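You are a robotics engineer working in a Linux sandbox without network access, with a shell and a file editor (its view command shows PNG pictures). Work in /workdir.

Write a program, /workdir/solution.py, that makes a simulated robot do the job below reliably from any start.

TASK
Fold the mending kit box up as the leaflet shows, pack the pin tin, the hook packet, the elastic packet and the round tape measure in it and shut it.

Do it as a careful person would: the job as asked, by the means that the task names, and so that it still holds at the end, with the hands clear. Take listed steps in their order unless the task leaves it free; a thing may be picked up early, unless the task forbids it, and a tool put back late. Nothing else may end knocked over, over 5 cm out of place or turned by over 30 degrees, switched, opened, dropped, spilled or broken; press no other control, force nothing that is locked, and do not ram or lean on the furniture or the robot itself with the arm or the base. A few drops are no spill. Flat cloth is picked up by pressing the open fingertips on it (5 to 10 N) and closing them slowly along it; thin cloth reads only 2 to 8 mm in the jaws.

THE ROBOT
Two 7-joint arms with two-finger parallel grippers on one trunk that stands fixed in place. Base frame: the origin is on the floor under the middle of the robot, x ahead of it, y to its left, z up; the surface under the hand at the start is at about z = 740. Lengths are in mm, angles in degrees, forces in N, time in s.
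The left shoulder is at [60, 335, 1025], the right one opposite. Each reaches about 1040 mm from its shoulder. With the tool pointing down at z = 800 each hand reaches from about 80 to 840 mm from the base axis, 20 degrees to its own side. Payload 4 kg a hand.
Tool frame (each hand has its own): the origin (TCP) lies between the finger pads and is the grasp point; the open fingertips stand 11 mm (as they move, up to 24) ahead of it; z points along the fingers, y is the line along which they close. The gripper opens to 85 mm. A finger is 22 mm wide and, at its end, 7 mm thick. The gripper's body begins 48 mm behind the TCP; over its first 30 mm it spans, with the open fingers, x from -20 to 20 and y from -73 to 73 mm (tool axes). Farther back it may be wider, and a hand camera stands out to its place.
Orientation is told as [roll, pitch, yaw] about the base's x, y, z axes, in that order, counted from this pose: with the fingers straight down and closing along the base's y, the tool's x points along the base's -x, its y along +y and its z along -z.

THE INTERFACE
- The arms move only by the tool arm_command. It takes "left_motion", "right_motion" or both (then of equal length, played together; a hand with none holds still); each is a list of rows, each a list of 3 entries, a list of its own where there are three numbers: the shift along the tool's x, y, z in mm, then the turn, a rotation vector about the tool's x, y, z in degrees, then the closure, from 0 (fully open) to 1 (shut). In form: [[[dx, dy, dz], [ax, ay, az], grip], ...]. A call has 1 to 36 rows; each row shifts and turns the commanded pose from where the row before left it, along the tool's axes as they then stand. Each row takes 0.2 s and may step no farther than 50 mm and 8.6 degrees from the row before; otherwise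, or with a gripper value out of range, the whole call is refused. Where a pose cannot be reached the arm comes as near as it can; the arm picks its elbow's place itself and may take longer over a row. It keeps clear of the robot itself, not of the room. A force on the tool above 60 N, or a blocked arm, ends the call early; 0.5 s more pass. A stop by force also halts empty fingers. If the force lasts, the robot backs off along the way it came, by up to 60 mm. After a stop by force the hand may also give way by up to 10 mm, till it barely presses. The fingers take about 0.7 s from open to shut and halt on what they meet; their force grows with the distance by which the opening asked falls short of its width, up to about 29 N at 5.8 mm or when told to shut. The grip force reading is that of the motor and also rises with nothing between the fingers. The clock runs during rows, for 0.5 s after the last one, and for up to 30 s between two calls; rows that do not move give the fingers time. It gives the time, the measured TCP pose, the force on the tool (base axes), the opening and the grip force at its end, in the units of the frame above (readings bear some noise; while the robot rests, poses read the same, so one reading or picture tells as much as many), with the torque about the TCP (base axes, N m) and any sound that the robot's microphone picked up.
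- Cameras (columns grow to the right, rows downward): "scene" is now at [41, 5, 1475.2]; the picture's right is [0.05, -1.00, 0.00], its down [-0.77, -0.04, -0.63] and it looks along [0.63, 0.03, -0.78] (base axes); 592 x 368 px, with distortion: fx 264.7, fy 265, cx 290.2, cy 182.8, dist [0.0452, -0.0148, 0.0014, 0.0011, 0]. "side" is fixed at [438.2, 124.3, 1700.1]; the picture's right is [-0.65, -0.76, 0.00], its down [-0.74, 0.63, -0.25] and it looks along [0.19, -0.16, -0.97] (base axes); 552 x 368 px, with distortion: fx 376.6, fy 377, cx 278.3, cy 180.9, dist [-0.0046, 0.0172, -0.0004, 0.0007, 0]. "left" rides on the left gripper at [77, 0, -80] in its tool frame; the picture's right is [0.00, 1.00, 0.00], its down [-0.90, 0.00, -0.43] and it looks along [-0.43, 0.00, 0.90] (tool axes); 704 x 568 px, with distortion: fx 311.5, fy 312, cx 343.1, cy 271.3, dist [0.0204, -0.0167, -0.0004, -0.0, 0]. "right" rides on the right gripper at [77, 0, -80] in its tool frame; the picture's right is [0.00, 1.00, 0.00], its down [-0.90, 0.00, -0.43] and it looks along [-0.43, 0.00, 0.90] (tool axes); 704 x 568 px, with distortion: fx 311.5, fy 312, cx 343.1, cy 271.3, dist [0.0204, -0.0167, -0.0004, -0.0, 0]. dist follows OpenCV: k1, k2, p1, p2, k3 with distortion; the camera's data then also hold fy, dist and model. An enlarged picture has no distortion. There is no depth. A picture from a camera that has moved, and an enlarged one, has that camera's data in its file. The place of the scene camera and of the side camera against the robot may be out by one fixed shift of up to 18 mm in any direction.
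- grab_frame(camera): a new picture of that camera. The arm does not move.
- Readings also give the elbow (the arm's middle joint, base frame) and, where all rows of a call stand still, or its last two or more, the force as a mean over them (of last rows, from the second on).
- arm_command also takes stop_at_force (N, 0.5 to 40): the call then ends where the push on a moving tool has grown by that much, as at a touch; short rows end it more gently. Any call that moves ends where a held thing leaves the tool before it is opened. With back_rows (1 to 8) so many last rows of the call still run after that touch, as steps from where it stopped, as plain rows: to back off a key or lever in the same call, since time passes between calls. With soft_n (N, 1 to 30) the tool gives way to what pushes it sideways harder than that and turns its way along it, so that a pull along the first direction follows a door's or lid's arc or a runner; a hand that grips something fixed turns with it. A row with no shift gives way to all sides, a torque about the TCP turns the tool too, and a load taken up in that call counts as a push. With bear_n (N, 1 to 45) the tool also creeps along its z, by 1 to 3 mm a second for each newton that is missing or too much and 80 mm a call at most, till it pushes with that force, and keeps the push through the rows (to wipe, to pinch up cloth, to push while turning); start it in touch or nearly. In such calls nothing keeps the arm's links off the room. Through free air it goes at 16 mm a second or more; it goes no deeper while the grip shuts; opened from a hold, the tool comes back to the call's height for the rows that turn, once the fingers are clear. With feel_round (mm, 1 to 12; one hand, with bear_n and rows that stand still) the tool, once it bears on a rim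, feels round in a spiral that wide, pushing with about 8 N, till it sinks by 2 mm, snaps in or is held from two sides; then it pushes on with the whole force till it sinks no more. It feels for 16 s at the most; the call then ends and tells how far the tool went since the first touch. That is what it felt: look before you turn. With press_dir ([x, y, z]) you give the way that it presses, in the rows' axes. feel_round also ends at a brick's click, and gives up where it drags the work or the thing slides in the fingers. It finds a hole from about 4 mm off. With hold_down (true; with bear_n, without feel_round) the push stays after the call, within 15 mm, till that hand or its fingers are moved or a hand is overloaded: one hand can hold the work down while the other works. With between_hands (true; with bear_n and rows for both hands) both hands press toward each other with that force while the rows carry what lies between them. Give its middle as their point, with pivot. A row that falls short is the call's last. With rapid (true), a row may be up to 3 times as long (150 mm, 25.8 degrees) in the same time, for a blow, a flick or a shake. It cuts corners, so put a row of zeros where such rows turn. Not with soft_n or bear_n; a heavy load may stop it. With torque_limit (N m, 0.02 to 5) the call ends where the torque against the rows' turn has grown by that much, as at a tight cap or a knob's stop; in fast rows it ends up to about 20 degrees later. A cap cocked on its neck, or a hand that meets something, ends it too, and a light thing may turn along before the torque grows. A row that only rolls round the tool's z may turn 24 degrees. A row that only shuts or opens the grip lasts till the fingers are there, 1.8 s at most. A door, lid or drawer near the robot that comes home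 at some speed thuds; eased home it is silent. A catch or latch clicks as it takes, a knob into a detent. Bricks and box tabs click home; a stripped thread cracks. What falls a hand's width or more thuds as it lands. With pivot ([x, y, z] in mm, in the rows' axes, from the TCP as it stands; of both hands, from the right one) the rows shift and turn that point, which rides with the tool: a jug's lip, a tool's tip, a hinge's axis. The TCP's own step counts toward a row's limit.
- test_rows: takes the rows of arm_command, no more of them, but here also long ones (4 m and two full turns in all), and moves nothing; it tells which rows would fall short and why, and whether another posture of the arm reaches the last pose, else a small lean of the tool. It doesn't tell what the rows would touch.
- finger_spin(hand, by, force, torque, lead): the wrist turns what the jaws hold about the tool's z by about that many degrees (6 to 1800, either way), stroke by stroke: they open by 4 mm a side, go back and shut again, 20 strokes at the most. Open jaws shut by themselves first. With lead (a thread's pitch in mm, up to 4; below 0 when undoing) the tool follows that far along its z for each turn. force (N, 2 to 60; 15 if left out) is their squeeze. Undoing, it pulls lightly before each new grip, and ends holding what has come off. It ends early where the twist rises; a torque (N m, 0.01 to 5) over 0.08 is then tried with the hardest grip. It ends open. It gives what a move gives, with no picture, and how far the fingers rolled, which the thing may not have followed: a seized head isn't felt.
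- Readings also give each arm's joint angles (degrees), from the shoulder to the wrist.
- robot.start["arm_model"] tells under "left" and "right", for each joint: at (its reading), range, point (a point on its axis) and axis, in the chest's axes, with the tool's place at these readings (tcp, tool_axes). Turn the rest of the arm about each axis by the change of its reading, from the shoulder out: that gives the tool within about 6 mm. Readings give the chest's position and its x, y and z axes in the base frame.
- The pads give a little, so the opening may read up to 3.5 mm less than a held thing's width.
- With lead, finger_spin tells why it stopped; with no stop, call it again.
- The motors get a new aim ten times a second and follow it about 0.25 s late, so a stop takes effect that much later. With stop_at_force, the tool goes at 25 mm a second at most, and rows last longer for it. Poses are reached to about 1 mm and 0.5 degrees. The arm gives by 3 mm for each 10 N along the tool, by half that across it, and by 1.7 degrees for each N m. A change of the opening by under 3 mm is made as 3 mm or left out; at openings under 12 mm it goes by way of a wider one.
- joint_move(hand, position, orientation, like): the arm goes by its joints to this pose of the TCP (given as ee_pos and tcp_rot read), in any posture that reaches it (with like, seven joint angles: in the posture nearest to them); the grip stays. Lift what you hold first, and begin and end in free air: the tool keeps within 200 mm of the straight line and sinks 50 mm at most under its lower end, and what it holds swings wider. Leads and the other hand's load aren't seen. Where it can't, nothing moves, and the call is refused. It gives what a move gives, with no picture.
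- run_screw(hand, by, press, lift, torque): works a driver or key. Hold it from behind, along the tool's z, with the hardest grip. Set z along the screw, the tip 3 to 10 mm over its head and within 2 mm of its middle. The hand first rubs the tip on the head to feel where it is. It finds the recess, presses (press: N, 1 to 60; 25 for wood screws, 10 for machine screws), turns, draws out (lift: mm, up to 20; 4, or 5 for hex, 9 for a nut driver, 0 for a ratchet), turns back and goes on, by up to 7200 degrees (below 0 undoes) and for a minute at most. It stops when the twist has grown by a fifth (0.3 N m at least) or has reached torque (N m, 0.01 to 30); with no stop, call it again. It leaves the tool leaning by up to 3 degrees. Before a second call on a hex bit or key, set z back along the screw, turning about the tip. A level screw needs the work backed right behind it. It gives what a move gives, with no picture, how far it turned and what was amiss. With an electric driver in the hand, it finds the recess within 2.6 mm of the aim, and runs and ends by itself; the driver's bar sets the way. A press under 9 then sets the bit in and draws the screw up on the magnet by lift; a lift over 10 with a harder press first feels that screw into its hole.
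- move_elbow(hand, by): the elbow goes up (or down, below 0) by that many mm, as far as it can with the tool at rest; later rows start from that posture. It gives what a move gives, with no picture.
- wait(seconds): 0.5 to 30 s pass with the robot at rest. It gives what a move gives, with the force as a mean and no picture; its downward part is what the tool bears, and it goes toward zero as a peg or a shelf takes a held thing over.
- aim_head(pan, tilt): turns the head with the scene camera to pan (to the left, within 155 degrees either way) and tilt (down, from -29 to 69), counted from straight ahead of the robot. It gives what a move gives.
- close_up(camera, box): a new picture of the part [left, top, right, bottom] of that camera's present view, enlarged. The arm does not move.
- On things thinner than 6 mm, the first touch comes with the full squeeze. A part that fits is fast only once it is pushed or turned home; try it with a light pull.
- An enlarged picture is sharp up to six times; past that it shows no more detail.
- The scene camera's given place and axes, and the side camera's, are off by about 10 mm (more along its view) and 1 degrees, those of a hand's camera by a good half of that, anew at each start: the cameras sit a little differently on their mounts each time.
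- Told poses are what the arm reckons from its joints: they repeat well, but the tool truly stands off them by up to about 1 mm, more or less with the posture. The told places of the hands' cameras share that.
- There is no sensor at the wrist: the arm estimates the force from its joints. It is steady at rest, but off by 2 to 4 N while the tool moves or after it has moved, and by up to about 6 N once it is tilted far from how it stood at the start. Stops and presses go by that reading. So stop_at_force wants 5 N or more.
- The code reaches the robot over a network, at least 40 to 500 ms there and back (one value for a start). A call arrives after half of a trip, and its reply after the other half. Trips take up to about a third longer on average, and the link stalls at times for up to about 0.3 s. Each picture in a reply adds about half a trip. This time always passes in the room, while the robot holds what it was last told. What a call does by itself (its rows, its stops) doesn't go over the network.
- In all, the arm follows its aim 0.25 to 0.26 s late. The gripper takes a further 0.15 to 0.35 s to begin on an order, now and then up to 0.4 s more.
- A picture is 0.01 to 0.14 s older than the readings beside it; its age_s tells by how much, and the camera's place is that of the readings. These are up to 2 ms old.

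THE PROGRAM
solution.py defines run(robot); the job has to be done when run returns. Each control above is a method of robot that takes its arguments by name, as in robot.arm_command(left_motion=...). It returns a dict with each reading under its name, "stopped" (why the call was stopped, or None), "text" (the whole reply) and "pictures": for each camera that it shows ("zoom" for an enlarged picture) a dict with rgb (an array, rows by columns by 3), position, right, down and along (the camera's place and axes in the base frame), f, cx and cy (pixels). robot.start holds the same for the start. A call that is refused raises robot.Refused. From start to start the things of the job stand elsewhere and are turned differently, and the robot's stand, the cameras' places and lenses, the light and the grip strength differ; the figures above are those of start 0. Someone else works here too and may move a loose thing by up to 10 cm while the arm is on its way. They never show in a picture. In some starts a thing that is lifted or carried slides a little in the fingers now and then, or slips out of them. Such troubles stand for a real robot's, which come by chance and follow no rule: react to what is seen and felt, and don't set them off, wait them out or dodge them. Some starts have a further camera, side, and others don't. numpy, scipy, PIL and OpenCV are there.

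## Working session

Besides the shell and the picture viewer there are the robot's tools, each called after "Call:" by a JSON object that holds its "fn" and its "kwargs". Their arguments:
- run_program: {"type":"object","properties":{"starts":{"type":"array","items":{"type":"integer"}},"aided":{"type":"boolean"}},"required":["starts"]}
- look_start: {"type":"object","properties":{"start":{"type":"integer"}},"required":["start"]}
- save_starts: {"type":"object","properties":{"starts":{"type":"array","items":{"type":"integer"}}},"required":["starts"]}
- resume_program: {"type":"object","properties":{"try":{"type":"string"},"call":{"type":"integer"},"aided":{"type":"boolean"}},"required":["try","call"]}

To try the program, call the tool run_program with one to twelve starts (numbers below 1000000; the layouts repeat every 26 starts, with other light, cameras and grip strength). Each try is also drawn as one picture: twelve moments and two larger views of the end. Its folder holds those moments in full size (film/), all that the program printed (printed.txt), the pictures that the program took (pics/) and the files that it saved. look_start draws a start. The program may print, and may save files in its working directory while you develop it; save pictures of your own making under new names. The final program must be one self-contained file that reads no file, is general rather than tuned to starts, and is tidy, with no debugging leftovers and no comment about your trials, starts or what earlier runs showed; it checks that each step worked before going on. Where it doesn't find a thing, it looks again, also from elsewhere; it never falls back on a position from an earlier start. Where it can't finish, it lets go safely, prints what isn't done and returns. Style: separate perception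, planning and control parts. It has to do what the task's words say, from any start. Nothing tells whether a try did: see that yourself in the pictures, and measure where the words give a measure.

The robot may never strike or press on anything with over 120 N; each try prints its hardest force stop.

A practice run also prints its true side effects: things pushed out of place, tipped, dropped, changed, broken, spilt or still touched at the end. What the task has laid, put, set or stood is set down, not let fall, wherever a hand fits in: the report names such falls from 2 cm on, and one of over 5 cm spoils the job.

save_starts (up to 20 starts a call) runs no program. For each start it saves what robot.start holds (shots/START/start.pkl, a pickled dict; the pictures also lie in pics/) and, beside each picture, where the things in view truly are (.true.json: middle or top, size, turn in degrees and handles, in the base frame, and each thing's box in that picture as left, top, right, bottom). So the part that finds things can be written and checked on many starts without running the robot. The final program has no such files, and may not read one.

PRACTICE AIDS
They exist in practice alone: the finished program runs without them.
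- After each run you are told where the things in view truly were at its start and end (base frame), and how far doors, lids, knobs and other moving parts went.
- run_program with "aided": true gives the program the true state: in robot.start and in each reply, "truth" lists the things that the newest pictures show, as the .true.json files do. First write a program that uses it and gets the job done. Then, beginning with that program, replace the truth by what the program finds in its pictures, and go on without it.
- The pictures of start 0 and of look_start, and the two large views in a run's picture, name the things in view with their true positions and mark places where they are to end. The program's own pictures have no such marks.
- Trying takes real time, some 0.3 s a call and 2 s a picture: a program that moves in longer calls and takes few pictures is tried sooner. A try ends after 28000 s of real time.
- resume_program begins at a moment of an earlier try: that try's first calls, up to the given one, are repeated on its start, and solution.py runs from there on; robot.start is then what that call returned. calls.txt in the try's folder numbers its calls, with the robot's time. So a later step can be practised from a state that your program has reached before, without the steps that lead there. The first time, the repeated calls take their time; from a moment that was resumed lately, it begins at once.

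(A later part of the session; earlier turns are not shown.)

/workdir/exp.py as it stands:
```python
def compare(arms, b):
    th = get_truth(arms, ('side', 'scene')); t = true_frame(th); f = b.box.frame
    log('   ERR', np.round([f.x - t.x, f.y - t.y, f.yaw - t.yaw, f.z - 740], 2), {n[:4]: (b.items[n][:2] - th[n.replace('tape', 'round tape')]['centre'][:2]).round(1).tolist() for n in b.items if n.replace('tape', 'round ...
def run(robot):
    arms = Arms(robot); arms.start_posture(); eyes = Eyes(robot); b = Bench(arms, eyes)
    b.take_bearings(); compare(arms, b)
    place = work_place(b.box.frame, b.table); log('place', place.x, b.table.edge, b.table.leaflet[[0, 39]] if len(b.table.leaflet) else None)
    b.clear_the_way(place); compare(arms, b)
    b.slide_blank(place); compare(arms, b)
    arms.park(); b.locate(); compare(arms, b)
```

```bash
cd /workdir && cat src/55_handle.py src/60_fold.py src/dev.py
```

```text
# ---------------------------------------------------------------- control: the work place and the items
class Bench:
    """Finds its bearings, moves the blank and the items, and keeps track of where they are."""

    def __init__(self, arms, eyes):
        self.arms, self.eyes = arms, eyes
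        self.box = self.table = None
        self.items = {}

    def find_blank(self, z):
        for _ in range(3):
            box = self.eyes.find_blank(z)
            if box:
                return box
            self.arms.wait(2)
        raise Trouble("the blank is not to be seen")

    def fingers_over(self, frame, spots, up):
        poses = {}
        for hand, spot in spots.items():
            point = frame.point(spot) + UP * up
            R = tool(90 * SIGN[hand], 28 * SIGN[hand], -np.clip((point[0] - 620) / 5, 0, 30))
            poses[hand] = [(point - pad_corner(R, 0, UP), R, 0)]
        return poses

    def feel_table(self, frame):
        """The table's height, felt through the middle of the blank's floor."""
        arms, hand = self.arms, frame.front_hand
        spots = {hand: vec(10, 10, CARD)}
        arms.move(self.fingers_over(frame, spots, 150), free=True)
        arms.move(self.fingers_over(frame, spots, 30), free=True)
        if not arms.follow(self.fingers_over(frame, spots, -30), step=4, stop_at_force=7):
            raise Trouble("the table is not to be felt")
        arms.move({hand: [arms.shifted(hand, -UP * 4)]}, step=2)
        arms.press(hand, 12)
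        z = arms.fingertip(hand)[2] - CARD + 0.1
        arms.move({hand: [arms.shifted(hand, UP * 30)]}, step=10, free=True)
        arms.park(hand)
        return z

    def take_bearings(self):
        """Feels the table and sets the cameras right by views of the flat blank."""
        arms, eyes = self.arms, self.eyes
        z = self.feel_table(self.find_blank(NOMINAL_TABLE).frame)
        for _ in range(3):
            box = self.find_blank(z)
            shots = [("scene", eyes.zoom_on(box, 30))]
            for hand in HANDS:
                for pose in calibration_poses(hand, box.frame):
                    arms.move({hand: [pose]}, free=True, still=1)
                    shots.append((hand, eyes.grab(hand)))
                arms.park(hand)
            box, mounts, agreeing = fit_mounts(shots, box)
            log('cal', z, agreeing, {k: m.round(1).tolist() for k, m in mounts.items()})
            if min(agreeing) > 30 and np.median(agreeing) > 90:
                self.box, eyes.mounts = box, mounts
                eyes.overview.set_mount(mounts["scene"])
                top = table_top(eyes.overview, z)
                edge = near_edge([view for _, view in shots[1:]], z) or TABLE_X[np.argmax(top.mean(axis=1) > 0.3)] + 15
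                self.table = Table(z, edge, top, find_leaflet(eyes.overview, z))
                return
        raise Trouble("the views of the blank do not agree")

    def locate(self, creases=()):
        """Looks where the box is now, and how far these creases are folded."""
        eyes = self.eyes
        for attempt in range(3):
            view = eyes.zoom_on(self.box, 25 + 70 * attempt)
            box = self.box
            if attempt:
                box = search_box(view, search_box(view, box, np.arange(-45, 46, 3), 150), np.arange(-3, 4), 20)
            box, error, points = fit_box([view], box, creases)
            log('locate', attempt, np.round([box.frame.x, box.frame.y, box.frame.yaw], 1), error.round(2), points)
            if points > 60 and error[:3].max() < 0.6:
                self.box = box
                return box
        raise Trouble("the box is not to be seen")

    def slide_blank(self, place):
        """Draws the flat blank to this place with a fingertip on each end."""
        arms = self.arms
        ends = vec((0, 280, 0), (0, -140, 0))
        for _ in range(9):
            frame = self.locate().frame
            way = np.linalg.norm(place.point(ends) - frame.point(ends), axis=1).max()
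            if abs(frame.x - place.x) < 6 and abs(frame.y - place.y) < 15 and abs(frame.yaw - place.yaw) < 1.5:
                return
            spots = drag_spots(frame, self.table.edge)
            arms.move(self.fingers_over(frame, spots, 70), free=True)
            arms.move(self.fingers_over(frame, spots, 8), step=25, free=True)
            arms.move(self.fingers_over(frame, spots, -7), step=5)
            stages = [between(frame, place, part) for part in np.linspace(0, min(1, 130 / way), 13)[1:]]
            arms.move({hand: [arms.shifted(hand, (f.point(spot) - frame.point(spot)) * 1.1) for f in stages]
                       for hand, spot in spots.items()})
            arms.move({hand: [(*arms.measured(hand), 0)] for hand in HANDS}, step=4)
            arms.move({hand: [arms.shifted(hand, UP * 60 + vec(0, 50 * SIGN[hand], 0))] for hand in HANDS}, step=20, free=True)
            self.box = Box(stages[-1])
        raise Trouble("the blank does not slide to the work place")

    def survey(self, names):
        """Finds these items, with the scene camera or else from above with the hands' cameras."""
        arms, table = self.arms, self.table
        where = cv2.erode(table.top, np.ones((5, 5)))
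        found = self.eyes.find_items(names, table, where)
        for hand, y in [(hand, y * SIGN[hand]) for y in (450, 130) for hand in HANDS]:
            if len(found) < len(names):
                arms.move({hand: [looking_at(vec(620, y, table.z), tool(90 * SIGN[hand], 15 * SIGN[hand], -10), 380)]}, free=True)
                view = self.eyes.grab(hand)
                arms.park(hand)
                fits = {name: find_item(view, name, table.z, where) for name in names if name not in found}
                found.update({name: pose for name, (pose, misfit) in fits.items() if misfit < 9})
        self.items.update(found)
        log('survey', {n: p.round().tolist() for n, p in found.items()})
        if len(found) < len(names):
            raise Trouble("not to be seen: " + ", ".join(name for name in names if name not in found))

    def hand_for(self, name):
        return "left" if self.items[name][1] > 0 else "right"

    def grasp_for(self, name):
        others = {other: pose for other, pose in self.items.items() if other != name}
        return best_grasp(self.hand_for(name), name, self.items[name], self.table.z, obstacles(self.box, others, self.table))

    def take(self, name):
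        """Grips an item where it lies, after a look from close by. Gives the grasp, or None if it was not there."""
        arms, table, hand = self.arms, self.table, self.hand_for(name)
        grasp = self.grasp_for(name)
        high = max(self.box.place(EDGE_PANEL, EDGE_PLACE)[:, 2].max() + 70, table.z + 130)
        arms.move({hand: [arms.shifted(hand, UP * max(0, high - arms.pos[hand][2]))]})
        for _ in range(3):
            p = grasp.p - grasp.R[:, 2] * 85
            over = p + UP * max(0, high - p[2])
            over[0] -= max(0, stretch(hand, over, grasp.R) - 700) * 1.3
            if np.linalg.norm(p - arms.pos[hand]) > 60:
                arms.move({hand: [arms.shifted(hand, UP * max(0, high - arms.pos[hand][2])), (over, grasp.R, OPEN)]})
            arms.move({hand: [(p, grasp.R, OPEN)]}, free=True, still=1)
            pose, misfit = find_item(self.eyes.grab(hand), name, table.z, table.near(self.items[name], 170) * table.top)
            log('take', name, self.items[name].round(1), pose is None or pose.round(1), round(misfit, 1), grasp.yaw, grasp.lean, grasp.width)
            if misfit > 12:
                return None
            moved = np.linalg.norm(pose[:2] - self.items[name][:2])
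            self.items[name] = pose
            if self.hand_for(name) != hand:
                return None
            before, grasp = grasp, self.grasp_for(name)
            if moved < 20 and abs(grasp.yaw - before.yaw) < 50 and misfit < 3:
                break
        arms.move({hand: [(grasp.p + UP * 45, grasp.R, grasp.wide), (grasp.p + UP * 22, grasp.R, grasp.wide)]}, step=20, free=True)
        if not arms.follow({hand: [(grasp.p, grasp.R, grasp.wide)]}, step=5, stop_at_force=9):
            arms.move({hand: [arms.shifted(hand, 0, grasp.width - 5)]}, still=2)
            if abs(arms.opening(hand) - grasp.width + 0.5) < 3.2:
                return grasp
        self.let_go(hand, grasp.wide)
        return None

    def let_go(self, hand, width):
        arms = self.arms
        arms.move({hand: [arms.shifted(hand, 0, width)]}, still=1)
        arms.move({hand: [arms.shifted(hand, UP * 25), arms.shifted(hand, UP * 70)]}, step=25, free=True)

    def carry(self, hand, grasp, way, down):
        """Takes the gripped item through these poses, sets it down so far below the last and lets go."""
        arms, width = self.arms, self.arms.width[hand]
        p, R = way[-1]
        stop = arms.follow({hand: [(*pose, width) for pose in way]}, step=30, carrying=True)
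        if not stop and arms.opening(hand) > grasp.width - 3.7:
            stop = arms.follow({hand: [(p - UP * (down - 12), R, width), (p - UP * (down - 6), R, width), (p - UP * down, R, width)]},
                               step=13, carrying=True)
        elif not stop:
            stop = "the held thing left the tool"
        if stop and "left the tool" not in stop:
            raise Trouble(stop)
        self.let_go(hand, grasp.width + 8)
        return not stop

    def set_aside(self, name, unwanted):
        """Moves an item to a spare spot. Tells whether it got there."""
        hand, grasp = self.hand_for(name), self.take(name)
        if grasp is None:
            return False
        others = [pose for other, pose in self.items.items() if other != name]
        spot = spare_spot(hand, self.items[name], others, self.table, unwanted)
        if not self.carry(hand, grasp, [(grasp.p + UP * 28, grasp.R), (spot + grasp.offset + UP * 28, grasp.R)], 28):
            return False
        self.items[name] = vec(*spot[:2], self.items[name][2])
        return True

    def clear_the_way(self, place):
        """Sets aside the items that the blank or the hands would meet, and brings far ones nearer."""
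        def awkward(name):
            point = vec(*self.items[name][:2], 0)
            return in_the_way(point, self.box.frame, place) or stretch(self.hand_for(name), point + UP * (place.z + 90), DOWN) > 700

        for _ in range(5):
            self.survey(list(self.items or ITEMS))
            names = sorted(filter(awkward, self.items), key=lambda name: -abs(self.items[name][1]))
            if not names:
                return
            for name in names:
                if not self.set_aside(name, in_the_way(self.table.spots, self.box.frame, place, 14)):
                    break
            self.arms.park()
        raise Trouble("the items cannot be set aside")

    def put_in(self, name):
        """Lays an item in its slot. Tells whether it was set down there."""
        hand, grasp = self.hand_for(name), self.take(name)
        if grasp is None:
            return False
        if grasp.lean or grasp.width > ITEMS[name][1]:
            raise Trouble("awkward")
        return self.carry(hand, grasp, way_to_slot(hand, grasp, name, self.box.frame, self.table), 64 - CARD + 0.5)

# ---------------------------------------------------------------- planning
def leaning(R, towards, deg):
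    """These tool axes with the wrist leaning further towards a level direction."""
    return turn(np.cross(UP, towards), deg) @ R


def fingertip_against(point, normal, R):
    """TCP at which the shut fingertips touch a face at this point."""
    x, y, z = R.T
    stand_off = 7 * abs(normal @ x) + 6.5 * abs(normal @ y) + 4 * np.hypot(normal @ x, normal @ z)
    return point + normal * stand_off - z * (tip_length(0) - 4)


def pad_against(point, normal, R, width, side):
    """TCP at which the tip of the pad that lies towards `side` touches a face at this point."""
    x, y, z = R.T
    stand_off = 9 * abs(normal @ x) + 1.25 * abs(normal @ y) + 2.0
    return point + normal * stand_off - z * (tip_length(width) - 2) - y * np.sign(y @ side) * (width / 2 + 3.25)


def on_flap(radius, angle):
    """(Outwards from the crease, up from the table) of a point of the outer face of a flap at this angle."""
    return radius * cosd(angle) + 1.5 * sind(angle), 1.5 + radius * sind(angle) - 1.5 * cosd(angle)


class Folder:
    def __init__(self, arms, frame):
        self.arms, self.frame = arms, frame

    def tcp(self, point, R, width):
        return (*self.frame.pose(point, R), width)

    def at(self, point, R, width, side=(0, 0, 0)):
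        """The pose that puts the lowest edge of a pad at this point of the box's frame."""
        return self.tcp(np.asarray(point, float) - pad_corner(R, width, vec(*side)), R, width)

    def touching(self, name, spot, angles, R, gap=0.0):
        point, normal = outer_face(name, spot, angles)
        return self.tcp(fingertip_against(point + normal * gap, normal, R), R, 0)

    def pad(self, crease, out, R):
        """Gives poses of the outer pad from (outwards from a crease, up from the table, lean outwards, opening)."""
        crease, out = vec(*crease, 0), vec(*out, 0)
        return lambda o, z, lean, width=OPEN: self.at(crease + out * o + UP * z, leaning(R, out, lean), width, out)

    def hold(self, hand, u, v, R, z=3.0, newtons=40):
        self.arms.move({hand: [self.at((u, v, 90), R, 0)]}, free=True)
        self.arms.move({hand: [self.at((u, v, z + 9), R, 0), self.at((u, v, z), R, 0)]}, step=20)
        self.arms.press(hand, newtons)
        self.holder = hand

    def pry(self, hand, pose, out, length, angle=40, bite=10.0):
        arms = self.arms
        out = self.frame.axes @ vec(*out, 0)
        arms.press(self.holder, 40, out * 6)
        arms.move({hand: [pose(length + 8, 80, 3)]}, free=True)
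        for attempt in range(3):
            arms.move({hand: [pose(length + 8, 8, 3)]}, free=True)
            z = -2.0 - 1.5 * out[0]
            arms.move({hand: [pose(length + 5, z, 3), pose(length - bite, z, 3)]}, step=5)
            arms.move({hand: [pose(*(vec(*on_flap(length - bite, a)) + (0, z + 1)), 3) for a in np.arange(0, angle + 1, 4)]})
            held = arms.force(hand) @ out > 4.5
            show_truth(arms)
            arms.move({hand: [pose(*on_flap(length + 10, angle), 3), pose(length + 12, 12, 3)]}, step=8, free=True)
            if held:
                return

    def fold_flat_flap(self, hand, crease, out, length, R, to_angle, dwell=4.0):
        arms, pose = self.arms, self.pad(crease, out, R)
        self.pry(hand, pose, out, length)
        r = length - 9
        arc = [pose(*on_flap(r, a), np.interp(a, [10, 40, 110], [14, 22, 8]), np.interp(a, [40, 120], [OPEN, 30]))
               for a in np.r_[10:to_angle:10, to_angle]]
        arms.move({hand: [pose(length + 4, 1.5, 10), pose(r, 1.5, 14)] + arc}, step=8)
        arms.make_good(hand, 38)
        arms.wait(dwell)
        show_truth(arms)
        back = [pose(*on_flap(r, a), 8, 30) for a in np.r_[to_angle - 15:0.58 * to_angle - 10:-15]]
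        arms.move({hand: back + [pose(max(12, on_flap(length + 6, 0.58 * to_angle - 10)[0]), length + 25, 8, 30)]}, step=15, free=True)

    def fold_ear(self, hand, end, s, to_angle):
        name, sign = (end + " ear", s), (1 if end == "back" else -1)
        yaw0 = sign * (180 - 90 * s)

        def pose(angle, width, up=0.0):
            R, t = panel_pose(name, {("side", s): 89, name: angle})
            point = R @ vec(s * 110, sign * (73 + 46), CARD / 2) + t
            return self.tcp(vec(*point[:2], 14 + tip_length(0) + up), tool(yaw0 + sign * s * max(angle, -12)), width)

        arms = self.arms
        arms.move({hand: [pose(-35, 44, 55)]}, free=True)
        arms.move({hand: [pose(-35, 44)]}, step=15)
        arms.move({hand: [pose(-35, 0)]})
        arms.move({hand: [pose(a, 0) for a in np.r_[-26:to_angle:7, to_angle]]})
        arms.wait(5)
        show_truth(arms)
        arms.move({hand: [pose(a, 0) for a in np.r_[to_angle:88:-7, 88]]})
        arms.move({hand: [pose(88, 24)]})
        arms.move({hand: [pose(88, 24, 55)]}, step=20, free=True)

    def raise_front(self, hand):
        arms, R = self.arms, tool(-180)
        pose = self.pad((0, -129), (0, -1), R)
        self.pry(hand, pose, (0, -1), 49, angle=48)
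        way = [pose(55, 2.5, 25), pose(38, 2.5, 25)]
        for f in np.r_[5:86:10]:
            point, _ = outer_face("inner", (0, -162), {"front": f, "rim": 5, "inner": 8})
            way.append(pose(-129 - point[1], point[2], np.interp(f, [5, 45], [25, 40])))
        arms.move({hand: way}, step=10)
        show_truth(arms)
        arms.move({hand: [pose(30, 75, 45), pose(95, 60, 45)]}, step=15, free=True)
        arms.move({hand: [arms.shifted(hand, 0, 0)]})
        show_truth(arms)

    def curl_inner(self, hand):
        arms, R = self.arms, tool(-180)

        def pose(front, curl, lean, gap=0.0):
            angles = {"front": front, "rim": curl, "inner": curl}
            return self.touching("inner", (0, -165), angles, leaning(R, vec(0, -1, 0), lean), gap)

        p, R1, _ = pose(25, 6, 60, 6)
        arms.move({hand: [(p - self.frame.axes[:, 1] * 50, R1, 0), (p, R1, 0)]}, step=15, free=True)
        way = [pose(f, 6, np.interp(f, [25, 60], [60, 45])) for f in np.r_[25:91:8.1]]
        way += [pose(90, c, np.interp(c, [20, 60], [45, 15])) for c in np.r_[12:73:6]]
        arms.move({hand: way[:15]}, step=10)
        show_truth(arms)
        arms.move({hand: way[15:]}, step=10)
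        arms.wait(5)
        show_truth(arms)
        snap(arms, self.frame)
        p, R1, _ = pose(60, 35, 40, 25)
        arms.move({hand: way[:14:-1] + [(p, R1, 0)]}, step=15, free=True)
        show_truth(arms)
        arms.move({hand: [self.pad((0, -76.5), (0, -1), R)(100, 70, 45)]}, step=15, free=True)

    def lock_front(self, hand):
        arms = self.arms
        pose = self.pad((0, -76.5), (0, -1), tool(-180))
        arms.move({hand: [pose(85, 18, 45), pose(*on_flap(37, 25), 45)]}, step=15, free=True)
        arms.move({hand: [pose(*on_flap(37, a), 45) for a in np.r_[30:91:7.5]] + [pose(-2, 38, 45)]})
        arms.move({hand: [pose(-2, 38, 45, 50)]}, step=2)
        arms.move({hand: [pose(-1, 38, 20, 44), pose(0, 33, 0, 38), pose(0.5, 5, 0, 38)]}, step=5, swing=4)
        for width in (30, 24, 18, 12):
            arms.move({hand: [pose(0.5, 4, 0, width)]}, still=3)
        p, R, _ = pose(1.5, 4, 0, 10)
        arms.move({hand: [(p, R, 0)]}, still=3)
        show_truth(arms)

    def grip_front(self, hand):
        def pose(z, width):
            return self.tcp(vec(0, -73.2, z + tip_length(0)), tool(-180), width)
        self.arms.move({hand: [pose(75, 34)]}, free=True)
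        self.arms.move({hand: [pose(18, 34)]}, step=15)
        self.arms.move({hand: [pose(18, 0)]})

    def let_go(self, hand):
        self.arms.move({hand: [self.arms.shifted(hand, 0, 34)]})
        self.arms.move({hand: [self.arms.shifted(hand, UP * 70)]}, step=20, free=True)



    def raise_back(self):
        arms, frame = self.arms, self.frame
        lid_hand, front_hand = frame.lid_hand, frame.front_hand
        R = tool(90, 60)
        arms.move({lid_hand: [self.at((0, 345, 130), R, 0)]}, free=True)
        self.grip_front(front_hand)
        p0, R0, width = arms.shifted(front_hand, 0)
        pivot, axis = frame.point((0, -78, 0)), frame.axes[:, 0] * frame.side

        def tipped(angle):
            Q = turn(axis, angle)
            return pivot + Q @ (p0 - pivot) + UP * angle * 0.1, Q @ R0, width

        def behind_lid(back):
            return self.touching("lid", (0, 240), {"back": back, "lid": back * 0.12}, tool(90, np.interp(back, [25, 90], [60, 40])))

        arms.move({front_hand: [tipped(a) for a in (4, 8, 12, 15)]})
        arms.move({lid_hand: [self.at((0, 335, 12), R, 0), self.at((0, 250, 12), R, 0)]}, step=20, free=True)
        arms.move({front_hand: [tipped(a) for a in (12, 8, 4, 0)]})
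        arms.move({lid_hand: [behind_lid(b) for b in np.r_[10:91:5]]}, step=15)
        arms.wait(3)
        show_truth(arms, ('scene',))
        arms.move({lid_hand: [behind_lid(b) for b in np.r_[85:24:-10]] + [self.at((0, 345, 70), R, 0), self.at((0, 380, 200), R, 0)]}, step=20, free=True)
        self.let_go(front_hand)

    def on_lid(self, back, gap=0.0):
        R = tool(-90, -40)
        point, normal = outer_face("lid", (0, 165), {"back": back})
        return self.tcp(fingertip_against(point - normal * (CARD + gap), -normal, R), R, 0)

    def lay_lid_back(self, hand):
        self.arms.move({hand: [self.on_lid(52, 90)]}, free=True)
        self.arms.move({hand: [self.on_lid(52, 5)] + [self.on_lid(b) for b in np.r_[48:-1:-6]]}, step=12)
        self.arms.press(hand, 40)
        self.holder = hand

    def release_lid(self, hand):
        self.arms.let_up(hand)
        self.arms.move({hand: [self.on_lid(b) for b in np.r_[6:55:6]] + [self.on_lid(54, 100)]}, step=12, free=True)

    def set_level(self, hand):
        R = tool(-90, -15)

        def on_rim(tilt, gap=0.0):
            return self.at(vec(0, 76.5, 0) + rot_x(-tilt) @ vec(0, -76.5 - 80, 52 + gap), R, 0)

        self.arms.move({hand: [on_rim(48, 10)]}, free=True)
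        self.arms.move({hand: [on_rim(a) for a in np.r_[48:-1:-6]]}, step=12)
        show_truth(self.arms, ('side', 'scene'))
        self.arms.move({hand: [on_rim(0, 15), on_rim(0, 90)]}, step=25, free=True)

    def shut(self):
        arms, frame = self.arms, self.frame
        lid_hand, front_hand = frame.lid_hand, frame.front_hand
        RF, wide = tool(-180, -62), 80.0

        def at_front(gap, up=0.0):
            return self.tcp(fingertip_against(vec(0, -78 - gap, 36 + up), vec(0, -1, 0), RF), RF, 0)

        def at_flap(lid, flap, r, gap=0.0):
            return self.touching("flap", (0, 268.6 + r), {"back": 90, "lid": lid, "flap": flap}, RF, gap)

        def behind_lid(back, lid, h, lean, gap=0.0):
            R = tool(180, lean)
            point, normal = outer_face("lid", (0, 125.5 + h), {"back": back, "lid": lid})
            return pad_against(point + normal * gap, normal, R, wide, vec(0, -1, 0)), R

        def astride(lid, gap=0.0):
            lean = 35 - (lid - 64) * 0.68
            p, R = behind_lid(90, lid, 70, lean)
            behind = pad_against(vec(0, 76.5 + gap, 0), vec(0, 1, 0), R, wide, vec(0, 1, 0))
            along = vec(0, -sind(lid), cosd(lid))
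            return self.tcp(p + along * (behind[1] - p[1]) / along[1], R, wide)

        def sweep(*a):
            return self.tcp(*behind_lid(*a), wide)

        arms.move({front_hand: [at_front(30, 100)]}, free=True)
        arms.move({front_hand: [at_front(30), at_front(0.5)]}, step=20, free=True)
        p, R, _ = sweep(30, 0, 115, 60, 5)
        out = frame.axes[:, 1] * 70
        arms.move({lid_hand: [(p + out + UP * 150, R, wide)]}, free=True)
        arms.move({lid_hand: [(p + out, R, wide), (p, R, wide)]}, step=25, free=True)
        arms.move({lid_hand: [sweep(b, (b - 35) * 0.2, 115, np.interp(b, [35, 90], [60, 45])) for b in np.r_[35:91:5]]
                   + [sweep(90, a, 115, np.interp(a, [11, 45], [45, 38])) for a in np.r_[15:46:5]]}, step=15)
        show_truth(arms, ('scene', 'side'))
        arms.move({lid_hand: [sweep(90, 50, 95, 37), astride(56, 14), astride(64, 10), astride(64)]}, step=6)
        show_truth(arms, ('scene', 'side'))
        snap(arms, frame, centre=(0, 0, 50), half=170)
        p, R, _ = at_flap(64, 45, 30, 12)
        out = -frame.axes[:, 1] * 45
        arms.move({front_hand: [at_front(50), (p + out, R, 0), (p, R, 0)]}, step=15, free=True)
        show_truth(arms, ('scene', 'side'))
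        arms.move({front_hand: [at_flap(64, a, 30) for a in np.r_[45:81:5]]}, step=4)
        show_truth(arms, ('scene', 'side'))
        arms.move({front_hand: [at_flap(64, a, 30, -(a - 80) / 5) for a in np.r_[85:106:5]]}, step=4)
        show_truth(arms, ('scene', 'side'))
        lids = np.r_[66:79:2]
        arms.move({lid_hand: [astride(a) for a in lids], front_hand: [at_flap(a, 106, np.interp(a, [64, 78], [30, 16]), -5) for a in lids]})
        show_truth(arms, ('scene', 'side'))
        arms.move({lid_hand: [astride(a) for a in (80, 82, 84, 86)]}, still=1)
        show_truth(arms, ('scene', 'side'))
        snap(arms, frame, centre=(0, 0, 50), half=170)
        arms.move({front_hand: [arms.shifted(front_hand, -frame.axes[:, 1] * 30 + UP * 8)]}, step=6)
        show_truth(arms, ('scene', 'side'))
        arms.move({lid_hand: [astride(a) for a in np.r_[88:99:2]]})
        show_truth(arms, ('scene', 'side'))
        arms.move({lid_hand: [arms.shifted(lid_hand, UP * 3, OPEN)]})
        arms.move({lid_hand: [arms.shifted(lid_hand, UP * 20 + frame.axes[:, 1] * 8), arms.shifted(lid_hand, UP * 150 + frame.axes[:, 1] * 100)]}, step=15, free=True)

# ---- development only
_LOG = []
def log(*a):
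    _LOG.append(' '.join(str(x) for x in a))
    with open('log.txt', 'w') as f: f.write('\n'.join(_LOG) + '\n')
def log_move(arms, ways):
    r = arms.reading
    extra = [l[:150] for l in r['text'].split('\n') if l.startswith(('left hand','right hand')) or not l.startswith(('left', 'right', 'time', 'chest', 'head', 'stop'))]
    s = f"t{r['time']:.0f}"
    for h in ways:
        p, R = arms.measured(h)
        s += f" {h[0]} {np.round(p).astype(int).tolist()} e{np.round(p - arms.pos[h], 1).tolist()} F{np.round(arms.force(h)).astype(int).tolist()} w{r[h + '_gripper_width']:.0f}".replace(', ', ',')
    log(s, r['stopped'] or '', extra or '')
def short(n): return n.replace('mending kit box', '').strip() or 'box'
def get_truth(arms, cams=('side',)):
    th = {}
    for c in cams:
        for t in arms.robot.grab_frame(camera=c).get('truth', []): th[short(t['name'])] = t
    return th
def show_truth(arms, cams=('side',)):
    th = get_truth(arms, cams); b = th.get('box', {})
    log('   TRUTH', b.get('centre'), b.get('yaw'), b.get('tilt'), {n: t['now'] for n, t in th.items() if 'now' in t and abs(t['now']) > 1.5})
    return th
PIV = {'box': (0, 0), 'back wall': (0, 76.6), 'front wall': (0, -76.5), 'left side': (-86.5, 0), 'right side': (86.5, 0)}
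FLAT = {'lid': (0, 125.6), 'lid flap': (0, 268.6), 'left lid wing': (-82, 197.4), 'right lid wing': (82, 197.4), 'wall top': (0, -125.4), 'inner wall': (0, -132.2)}
def true_frame(th):
    A, B = [], []
    for n, t in th.items():
        p = t.get('pivot', t.get('centre'))
        if n in PIV or (n in FLAT and p[2] < 743): A.append({**PIV, **FLAT}[n]); B.append(p[:2])
    A, B = np.array(A, float), np.array(B, float); a = A - A.mean(0); b = B - B.mean(0)
    yaw = np.degrees(np.arctan2((a[:, 0] * b[:, 1] - a[:, 1] * b[:, 0]).sum(), (a * b).sum())) if len(A) > 2 else th['box']['yaw']
    o = B.mean(0) - rot_z(yaw)[:2, :2] @ A.mean(0); side = 1 if abs(yaw) < 90 else -1
    return Frame(o[0], o[1], wrap(yaw, 180), side, 740.)
def snap(arms, frame, centre=(0, 0, 20), half=150, cams=('scene',)):
    for cam in cams:
        c = arms.robot.start['pictures'].get(cam) if 0 else arms.robot.grab_frame(camera=cam)['pictures'][cam]
        d = frame.point(centre) - np.array(c['position']); z = d @ c['along']
        x, y, r = c['cx'] + c['f'] * (d @ c['right']) / z, c['cy'] + c['f'] * (d @ c['down']) / z, c['f'] * half / z
        arms.robot.close_up(camera=cam, box=[max(0, x - r), max(0, y - r * .62), x + r, y + r * .62])
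import pickle as _pk
_N = [0]
def keep(label, reply, extra=None):
    _N[0] += 1
    d = {k: v for k, v in reply.items() if k != 'text'}; d['label'] = label; d['extra'] = extra
    _pk.dump(d, open('d%03d_%s.pkl' % (_N[0], label), 'wb'))
    return reply
def zoom_at(arms, centre, half, label):
    r0 = keep(label + '-full', arms.robot.grab_frame(camera='scene')); c = r0['pictures']['scene']
    d = centre - np.array(c['position']); z = d @ c['along']
    x, y, r = c['cx'] + c['f'] * (d @ c['right']) / z, c['cy'] + c['f'] * (d @ c['down']) / z, c['f'] * half / z
    return keep(label, arms.robot.close_up(camera='scene', box=[max(0, x - r), max(0, y - r * .62), x + r, y + r * .62]), r0.get('truth'))
```

```bash
cd /workdir; cat mk.sh lg.sh; ./mk.sh exp.py; python3 -c "import ast;ast.parse(open('solution.py').read())"
```

```text
#!/bin/bash
# mk.sh exp.py : development build
cd /workdir; cat src/[0-9]*.py src/dev.py $1 > solution.py; python3 -c "import solution"
#!/bin/bash
R=$(ls -d /workdir/runs/* | tail -1); echo $R; cat $R/log.txt | sed "s/left /l./g; s/right /r./g; s/front ear/fe/g; s/back ear/be/g; s/ wall//g; s/[\x27,]/ /g; s/ : /:/g; s/  */ /g" | cut -c1-${1:-220}
```

Call:
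{"fn": "run_program", "kwargs": {"starts": [7,18,17,12], "aided": true}}

```text
start 7: the program ran to its end; ended at 187 s after 124 calls; force stops 0; side effects: none; picture: runs/034_start7/film.png
truly, at the start (base frame, mm): mending kit box middle [589.0, 69.0, 741.0], turned -142.0 degrees; pin tin middle [776.0, -447.0, 749.0], turned -173.0 degrees; mending kit box inside top [591.0, 68.0, 743.0], turned -142.0 degrees; hook packet middle [852.0, -282.0, 749.0], turned 168.0 degrees; elastic packet middle [501.0, 393.0, 749.0], turned 150.0 degrees; round tape measure middle [785.0, 262.0, 749.0], turned 60.0 degrees; mending kit box inner wall middle [492.0, 192.0, 741.0], turned to 0.0 degrees (shut 90.0, open 0.0); mending kit box wall top middle [509.0, 171.0, 741.0], turned to -0.0 degrees (shut 90.0, open 0.0); mending kit box front wall middle [527.0, 149.0, 741.0], turned to -0.0 degrees (shut 90.0, open 0.0); mending kit box left front ear middle [613.0, 218.0, 741.0], turned to -0.0 degrees (shut 90.0, open 0.0); mending kit box right back ear middle [565.0, -79.0, 741.0], turned to 0.0 degrees (shut 90.0, open 0.0); mending kit box right lid wing middle [635.0, -150.0, 741.0], turned to 0.0 degrees (shut 90.0, open 0.0); mending kit box right front ear middle [439.0, 81.0, 741.0], turned to -0.0 degrees (shut 90.0, open 0.0); mending kit box right side middle [502.0, 0.0, 741.0], turned to 0.0 degrees (shut 90.0, open 0.0); mending kit box left side middle [677.0, 138.0, 741.0], turned to 0.0 degrees (shut 90.0, open 0.0); mending kit box lid middle [712.0, -85.0, 741.0], turned to 0.0 degrees (shut 90.0, open 0.0)
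truly, at the end (base frame, mm): mending kit box middle [549.0, 44.0, 742.0], turned 180.0 degrees; pin tin middle [720.0, -435.0, 749.0], turned -173.0 degrees; mending kit box inside top [549.0, 42.0, 743.0], turned 180.0 degrees; hook packet middle [684.0, -336.0, 749.0], turned 168.0 degrees; elastic packet middle [502.0, 433.0, 749.0], turned 149.0 degrees; round tape measure middle [729.0, 320.0, 749.0], turned 59.0 degrees; mending kit box lid flap middle [546.0, -245.0, 742.0], turned to 0.0 degrees (shut 90.0, open 0.0); mending kit box inner wall middle [550.0, 201.0, 741.0], turned to 0.1 degrees (shut 90.0, open 0.0); mending kit box right lid wing middle [446.0, -156.0, 742.0], turned to 0.0 degrees (shut 90.0, open 0.0); mending kit box right front ear middle [439.0, 147.0, 742.0], turned to 0.0 degrees (shut 90.0, open 0.0); mending kit box wall top middle [550.0, 173.0, 742.0], turned to -0.1 degrees (shut 90.0, open 0.0); mending kit box lid middle [547.0, -153.0, 742.0], turned to -0.0 degrees (shut 90.0, open 0.0); mending kit box front wall middle [550.0, 145.0, 742.0], turned to 0.0 degrees (shut 90.0, open 0.0)
truly, parts that move: mending kit box inner wall turns from 90 (shut) to 0 (open) degrees: 0 at the start, 0 to 0.2 on the way, 0.1 at the end; mending kit box wall top turns from 90 (shut) to 0 (open) degrees: -0 at the start, -0.1 to -0 on the way, -0.1 at the end; mending kit box front wall turns from 90 (shut) to 0 (open) degrees: -0 at the start, -0 to -0 on the way, 0 at the end; mending kit box left front ear turns from 90 (shut) to 0 (open) degrees: -0 at the start, -0 to -0 on the way, 0 at the end; mending kit box right back ear turns from 90 (shut) to 0 (open) degrees: 0 at the start, 0 to 0 on the way, 0 at the end; mending kit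 box right lid wing turns from 90 (shut) to 0 (open) degrees: 0 at the start, 0 to 0 on the way, 0 at the end; mending kit box right front ear turns from 90 (shut) to 0 (open) degrees: -0 at the start, -0 to -0 on the way, 0 at the end; mending kit box right side turns from 90 (shut) to 0 (open) degrees: 0 at the start, 0 to 0 on the way, 0 at the end

start 18: the program ran to its end; ended at 152 s after 110 calls; force stops 0; side effects: none; picture: runs/034_start18/film.png
truly, at the start (base frame, mm): mending kit box middle [604.0, 21.0, 741.0], turned 34.0 degrees; pin tin middle [554.0, -251.0, 749.0], turned -57.0 degrees; mending kit box inside top [603.0, 23.0, 743.0], turned 34.0 degrees; hook packet middle [737.0, -201.0, 749.0], turned -72.0 degrees; elastic packet middle [629.0, 371.0, 749.0], turned 154.0 degrees; round tape measure middle [525.0, 374.0, 749.0], turned 179.0 degrees; mending kit box lid middle [495.0, 185.0, 741.0], turned to -0.0 degrees (shut 90.0, open 0.0); mending kit box lid flap middle [444.0, 262.0, 741.0], turned to 0.0 degrees (shut 90.0, open 0.0); mending kit box right lid wing middle [577.0, 244.0, 741.0], turned to 0.0 degrees (shut 90.0, open 0.0); mending kit box left lid wing middle [409.0, 132.0, 741.0], turned to 0.0 degrees (shut 90.0, open 0.0); mending kit box back wall middle [548.0, 105.0, 741.0], turned to -0.0 degrees (shut 90.0, open 0.0); mending kit box right back ear middle [641.0, 166.0, 741.0], turned to 0.0 degrees (shut 90.0, open 0.0); mending kit box left back ear middle [456.0, 44.0, 741.0], turned to 0.0 degrees (shut 90.0, open 0.0); mending kit box left side middle [511.0, -40.0, 741.0], turned to 0.0 degrees (shut 90.0, open 0.0); mending kit box left front ear middle [568.0, -126.0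, 741.0], turned to -0.0 degrees (shut 90.0, open 0.0); mending kit box right side middle [697.0, 83.0, 741.0], turned to -0.0 degrees (shut 90.0, open 0.0)
truly, at the end (base frame, mm): mending kit box middle [553.0, -45.0, 742.0], turned 2.0 degrees; pin tin middle [644.0, -291.0, 749.0], turned -57.0 degrees; mending kit box inside top [553.0, -43.0, 743.0], turned 2.0 degrees; hook packet middle [724.0, -365.0, 749.0], turned -72.0 degrees; elastic packet middle [649.0, 392.0, 749.0], turned 154.0 degrees; round tape measure middle [500.0, 449.0, 749.0], turned 179.0 degrees; mending kit box lid flap middle [541.0, 244.0, 742.0], turned to 0.0 degrees (shut 90.0, open 0.0); mending kit box inner wall middle [560.0, -201.0, 741.0], turned to 0.1 degrees (shut 90.0, open 0.0); mending kit box left front ear middle [446.0, -152.0, 742.0], turned to 0.0 degrees (shut 90.0, open 0.0); mending kit box left lid wing middle [444.0, 151.0, 742.0], turned to 0.0 degrees (shut 90.0, open 0.0); mending kit box wall top middle [558.0, -174.0, 742.0], turned to -0.0 degrees (shut 90.0, open 0.0); mending kit box lid middle [545.0, 152.0, 741.0], turned to -0.0 degrees (shut 90.0, open 0.0); mending kit box front wall middle [557.0, -146.0, 742.0], turned to -0.0 degrees (shut 90.0, open 0.0)
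truly, parts that move: mending kit box lid turns from 90 (shut) to 0 (open) degrees: -0 at the start, -0 to -0 on the way, -0 at the end; mending kit box lid flap turns from 90 (shut) to 0 (open) degrees: 0 at the start, 0 to 0 on the way, 0 at the end; mending kit box right lid wing turns from 90 (shut) to 0 (open) degrees: 0 at the start, 0 to 0 on the way, 0 at the end; mending kit box left lid wing turns from 90 (shut) to 0 (open) degrees: 0 at the start, 0 to 0 on the way, 0 at the end; mending kit box back wall turns from 90 (shut) to 0 (open) degrees: -0 at the start, -0 to -0 on the way, 0 at the end; mending kit box right back ear turns from 90 (shut) to 0 (open) degrees: 0 at the start, 0 to 0 on the way, 0 at the end; mending kit box left back ear turns from 90 (shut) to 0 (open) degrees: 0 at the start, 0 to 0 on the way, 0 at the end; mending kit box left side turns from 90 (shut) to 0 (open) degrees: 0 at the start, 0 to 0 on the way, 0 at the end

start 17: the program ran to its end; ended at 192 s after 97 calls; force stops 0; side effects: none; picture: runs/034_start17/film.png
truly, at the start (base frame, mm): mending kit box middle [646.0, 76.0, 741.0], turned -12.0 degrees; pin tin middle [569.0, -191.0, 749.0], turned -22.0 degrees; mending kit box inside top [647.0, 78.0, 743.0], turned -12.0 degrees; hook packet middle [672.0, -341.0, 749.0], turned 31.0 degrees; elastic packet middle [766.0, 426.0, 749.0], turned -121.0 degrees; round tape measure middle [856.0, 333.0, 749.0], turned -48.0 degrees; mending kit box left front ear middle [516.0, 0.0, 741.0], turned to -0.0 degrees (shut 90.0, open 0.0); mending kit box inner wall middle [613.0, -76.0, 741.0], turned to 0.0 degrees (shut 90.0, open 0.0); mending kit box wall top middle [619.0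, -50.0, 741.0], turned to -0.0 degrees (shut 90.0, open 0.0); mending kit box front wall middle [625.0, -22.0, 741.0], turned to -0.0 degrees (shut 90.0, open 0.0); mending kit box left side middle [538.0, 101.0, 741.0], turned to 0.0 degrees (shut 90.0, open 0.0); mending kit box right front ear middle [733.0, -48.0, 741.0], turned to -0.0 degrees (shut 90.0, open 0.0)
truly, at the end (base frame, mm): mending kit box middle [574.0, -44.0, 742.0], turned 1.0 degrees; pin tin middle [567.0, -432.0, 749.0], turned -22.0 degrees; mending kit box inside top [574.0, -42.0, 743.0], turned 1.0 degrees; hook packet middle [672.0, -341.0, 749.0], turned 31.0 degrees; elastic packet middle [716.0, 448.0, 749.0], turned -122.0 degrees; round tape measure middle [689.0, 551.0, 749.0], turned -48.0 degrees; mending kit box lid flap middle [570.0, 245.0, 742.0], turned to 0.0 degrees (shut 90.0, open 0.0); mending kit box inner wall middle [576.0, -200.0, 742.0], turned to 0.1 degrees (shut 90.0, open 0.0); mending kit box left lid wing middle [470.0, 155.0, 742.0], turned to 0.0 degrees (shut 90.0, open 0.0); mending kit box left front ear middle [464.0, -148.0, 742.0], turned to 0.0 degrees (shut 90.0, open 0.0); mending kit box wall top middle [576.0, -173.0, 742.0], turned to -0.1 degrees (shut 90.0, open 0.0); mending kit box lid middle [571.0, 153.0, 742.0], turned to -0.0 degrees (shut 90.0, open 0.0)
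truly, parts that move: mending kit box left front ear turns from 90 (shut) to 0 (open) degrees: -0 at the start, -0 to -0 on the way, 0 at the end; mending kit box inner wall turns from 90 (shut) to 0 (open) degrees: 0 at the start, 0 to 0.1 on the way, 0.1 at the end; mending kit box wall top turns from 90 (shut) to 0 (open) degrees: -0 at the start, -0.1 to -0 on the way, -0.1 at the end; mending kit box front wall turns from 90 (shut) to 0 (open) degrees: -0 at the start, -0 to -0 on the way, 0 at the end; mending kit box left side turns from 90 (shut) to 0 (open) degrees: 0 at the start, 0 to 0 on the way, 0 at the end; mending kit box right front ear turns from 90 (shut) to 0 (open) degrees: -0 at the start, -0 to -0 on the way, 0 at the end; mending kit box left lid wing turns from 90 (shut) to 0 (open) degrees: 0 at the start, 0 to 0 on the way, 0 at the end; mending kit box left back ear turns from 90 (shut) to 0 (open) degrees: 0 at the start, 0 to 0 on the way, 0 at the end

start 12: the program crashed; ended at 143 s after 76 calls; force stops 0; side effects: none; picture: runs/034_start12/film.png
truly, at the start (base frame, mm): mending kit box middle [604.0, 60.0, 741.0], turned 10.0 degrees; pin tin middle [401.0, -24.0, 749.0], turned 120.0 degrees; mending kit box inside top [604.0, 62.0, 743.0], turned 10.0 degrees; hook packet middle [705.0, -347.0, 749.0], turned -35.0 degrees; elastic packet middle [386.0, 276.0, 749.0], turned 62.0 degrees; round tape measure middle [415.0, 483.0, 749.0], turned 124.0 degrees; mending kit box lid flap middle [552.0, 344.0, 741.0], turned to 0.0 degrees (shut 90.0, open 0.0); mending kit box lid middle [568.0, 254.0, 741.0], turned to 0.0 degrees (shut 90.0, open 0.0); mending kit box left lid wing middle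 [469.0, 239.0, 741.0], turned to 0.0 degrees (shut 90.0, open 0.0); mending kit box left front ear middle [513.0, -60.0, 741.0], turned to -0.0 degrees (shut 90.0, open 0.0); mending kit box left side middle [495.0, 40.0, 741.0], turned to 0.0 degrees (shut 90.0, open 0.0); mending kit box right lid wing middle [667.0, 276.0, 741.0], turned to 0.0 degrees (shut 90.0, open 0.0); mending kit box back wall middle [586.0, 160.0, 741.0], turned to -0.0 degrees (shut 90.0, open 0.0); mending kit box left back ear middle [477.0, 139.0, 741.0], turned to 0.0 degrees (shut 90.0, open 0.0); mending kit box front wall middle [622.0, -39.0, 741.0], turned to -0.0 degrees (shut 90.0, open 0.0); mending kit box wall top middle [627.0, -67.0, 741.0], turned to -0.0 degrees (shut 90.0, open 0.0)
truly, at the end (base frame, mm): mending kit box middle [604.0, 60.0, 742.0], turned 10.0 degrees; pin tin middle [401.0, -24.0, 749.0], turned 120.0 degrees; mending kit box inside top [603.0, 62.0, 743.0], turned 10.0 degrees; hook packet middle [705.0, -347.0, 749.0], turned -35.0 degrees; elastic packet middle [386.0, 276.0, 749.0], turned 62.0 degrees; round tape measure middle [415.0, 483.0, 749.0], turned 124.0 degrees; mending kit box lid flap middle [552.0, 344.0, 741.0], turned to 0.0 degrees (shut 90.0, open 0.0); mending kit box left lid wing middle [469.0, 239.0, 741.0], turned to 0.0 degrees (shut 90.0, open 0.0); mending kit box lid middle [568.0, 254.0, 741.0], turned to 0.0 degrees (shut 90.0, open 0.0); mending kit box right lid wing middle [667.0, 275.0, 742.0], turned to 0.0 degrees (shut 90.0, open 0.0); mending kit box left back ear middle [476.0, 139.0, 742.0], turned to 0.0 degrees (shut 90.0, open 0.0); mending kit box back wall middle [586.0, 160.0, 742.0], turned to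 -0.0 degrees (shut 90.0, open 0.0)
truly, parts that move: mending kit box lid flap turns from 90 (shut) to 0 (open) degrees: 0 at the start, 0 to 0 on the way, 0 at the end; mending kit box lid turns from 90 (shut) to 0 (open) degrees: 0 at the start, 0 to 0 on the way, 0 at the end; mending kit box left lid wing turns from 90 (shut) to 0 (open) degrees: 0 at the start, 0 to 0 on the way, 0 at the end; mending kit box left front ear turns from 90 (shut) to 0 (open) degrees: -0 at the start, -0 to -0 on the way, 0 at the end; mending kit box left side turns from 90 (shut) to 0 (open) degrees: 0 at the start, 0 to 0 on the way, 0 at the end; mending kit box right lid wing turns from 90 (shut) to 0 (open) degrees: 0 at the start, 0 to 0 on the way, 0 at the end; mending kit box back wall turns from 90 (shut) to 0 (open) degrees: -0 at the start, -0 to -0 on the way, -0 at the end; mending kit box left back ear turns from 90 (shut) to 0 (open) degrees: 0 at the start, 0 to 0 on the way, 0 at the end
Traceback (most recent call last):
  File "solution.py", line 1425, in run
    b.take_bearings(); compare(arms, b)
    ~~~~~~~~~~~~~~~^^
  File "solution.py", line 944, in take_bearings
    raise Trouble("the views of the blank do not agree")
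<run_path>.Trouble: the views of the blank do not agree
```

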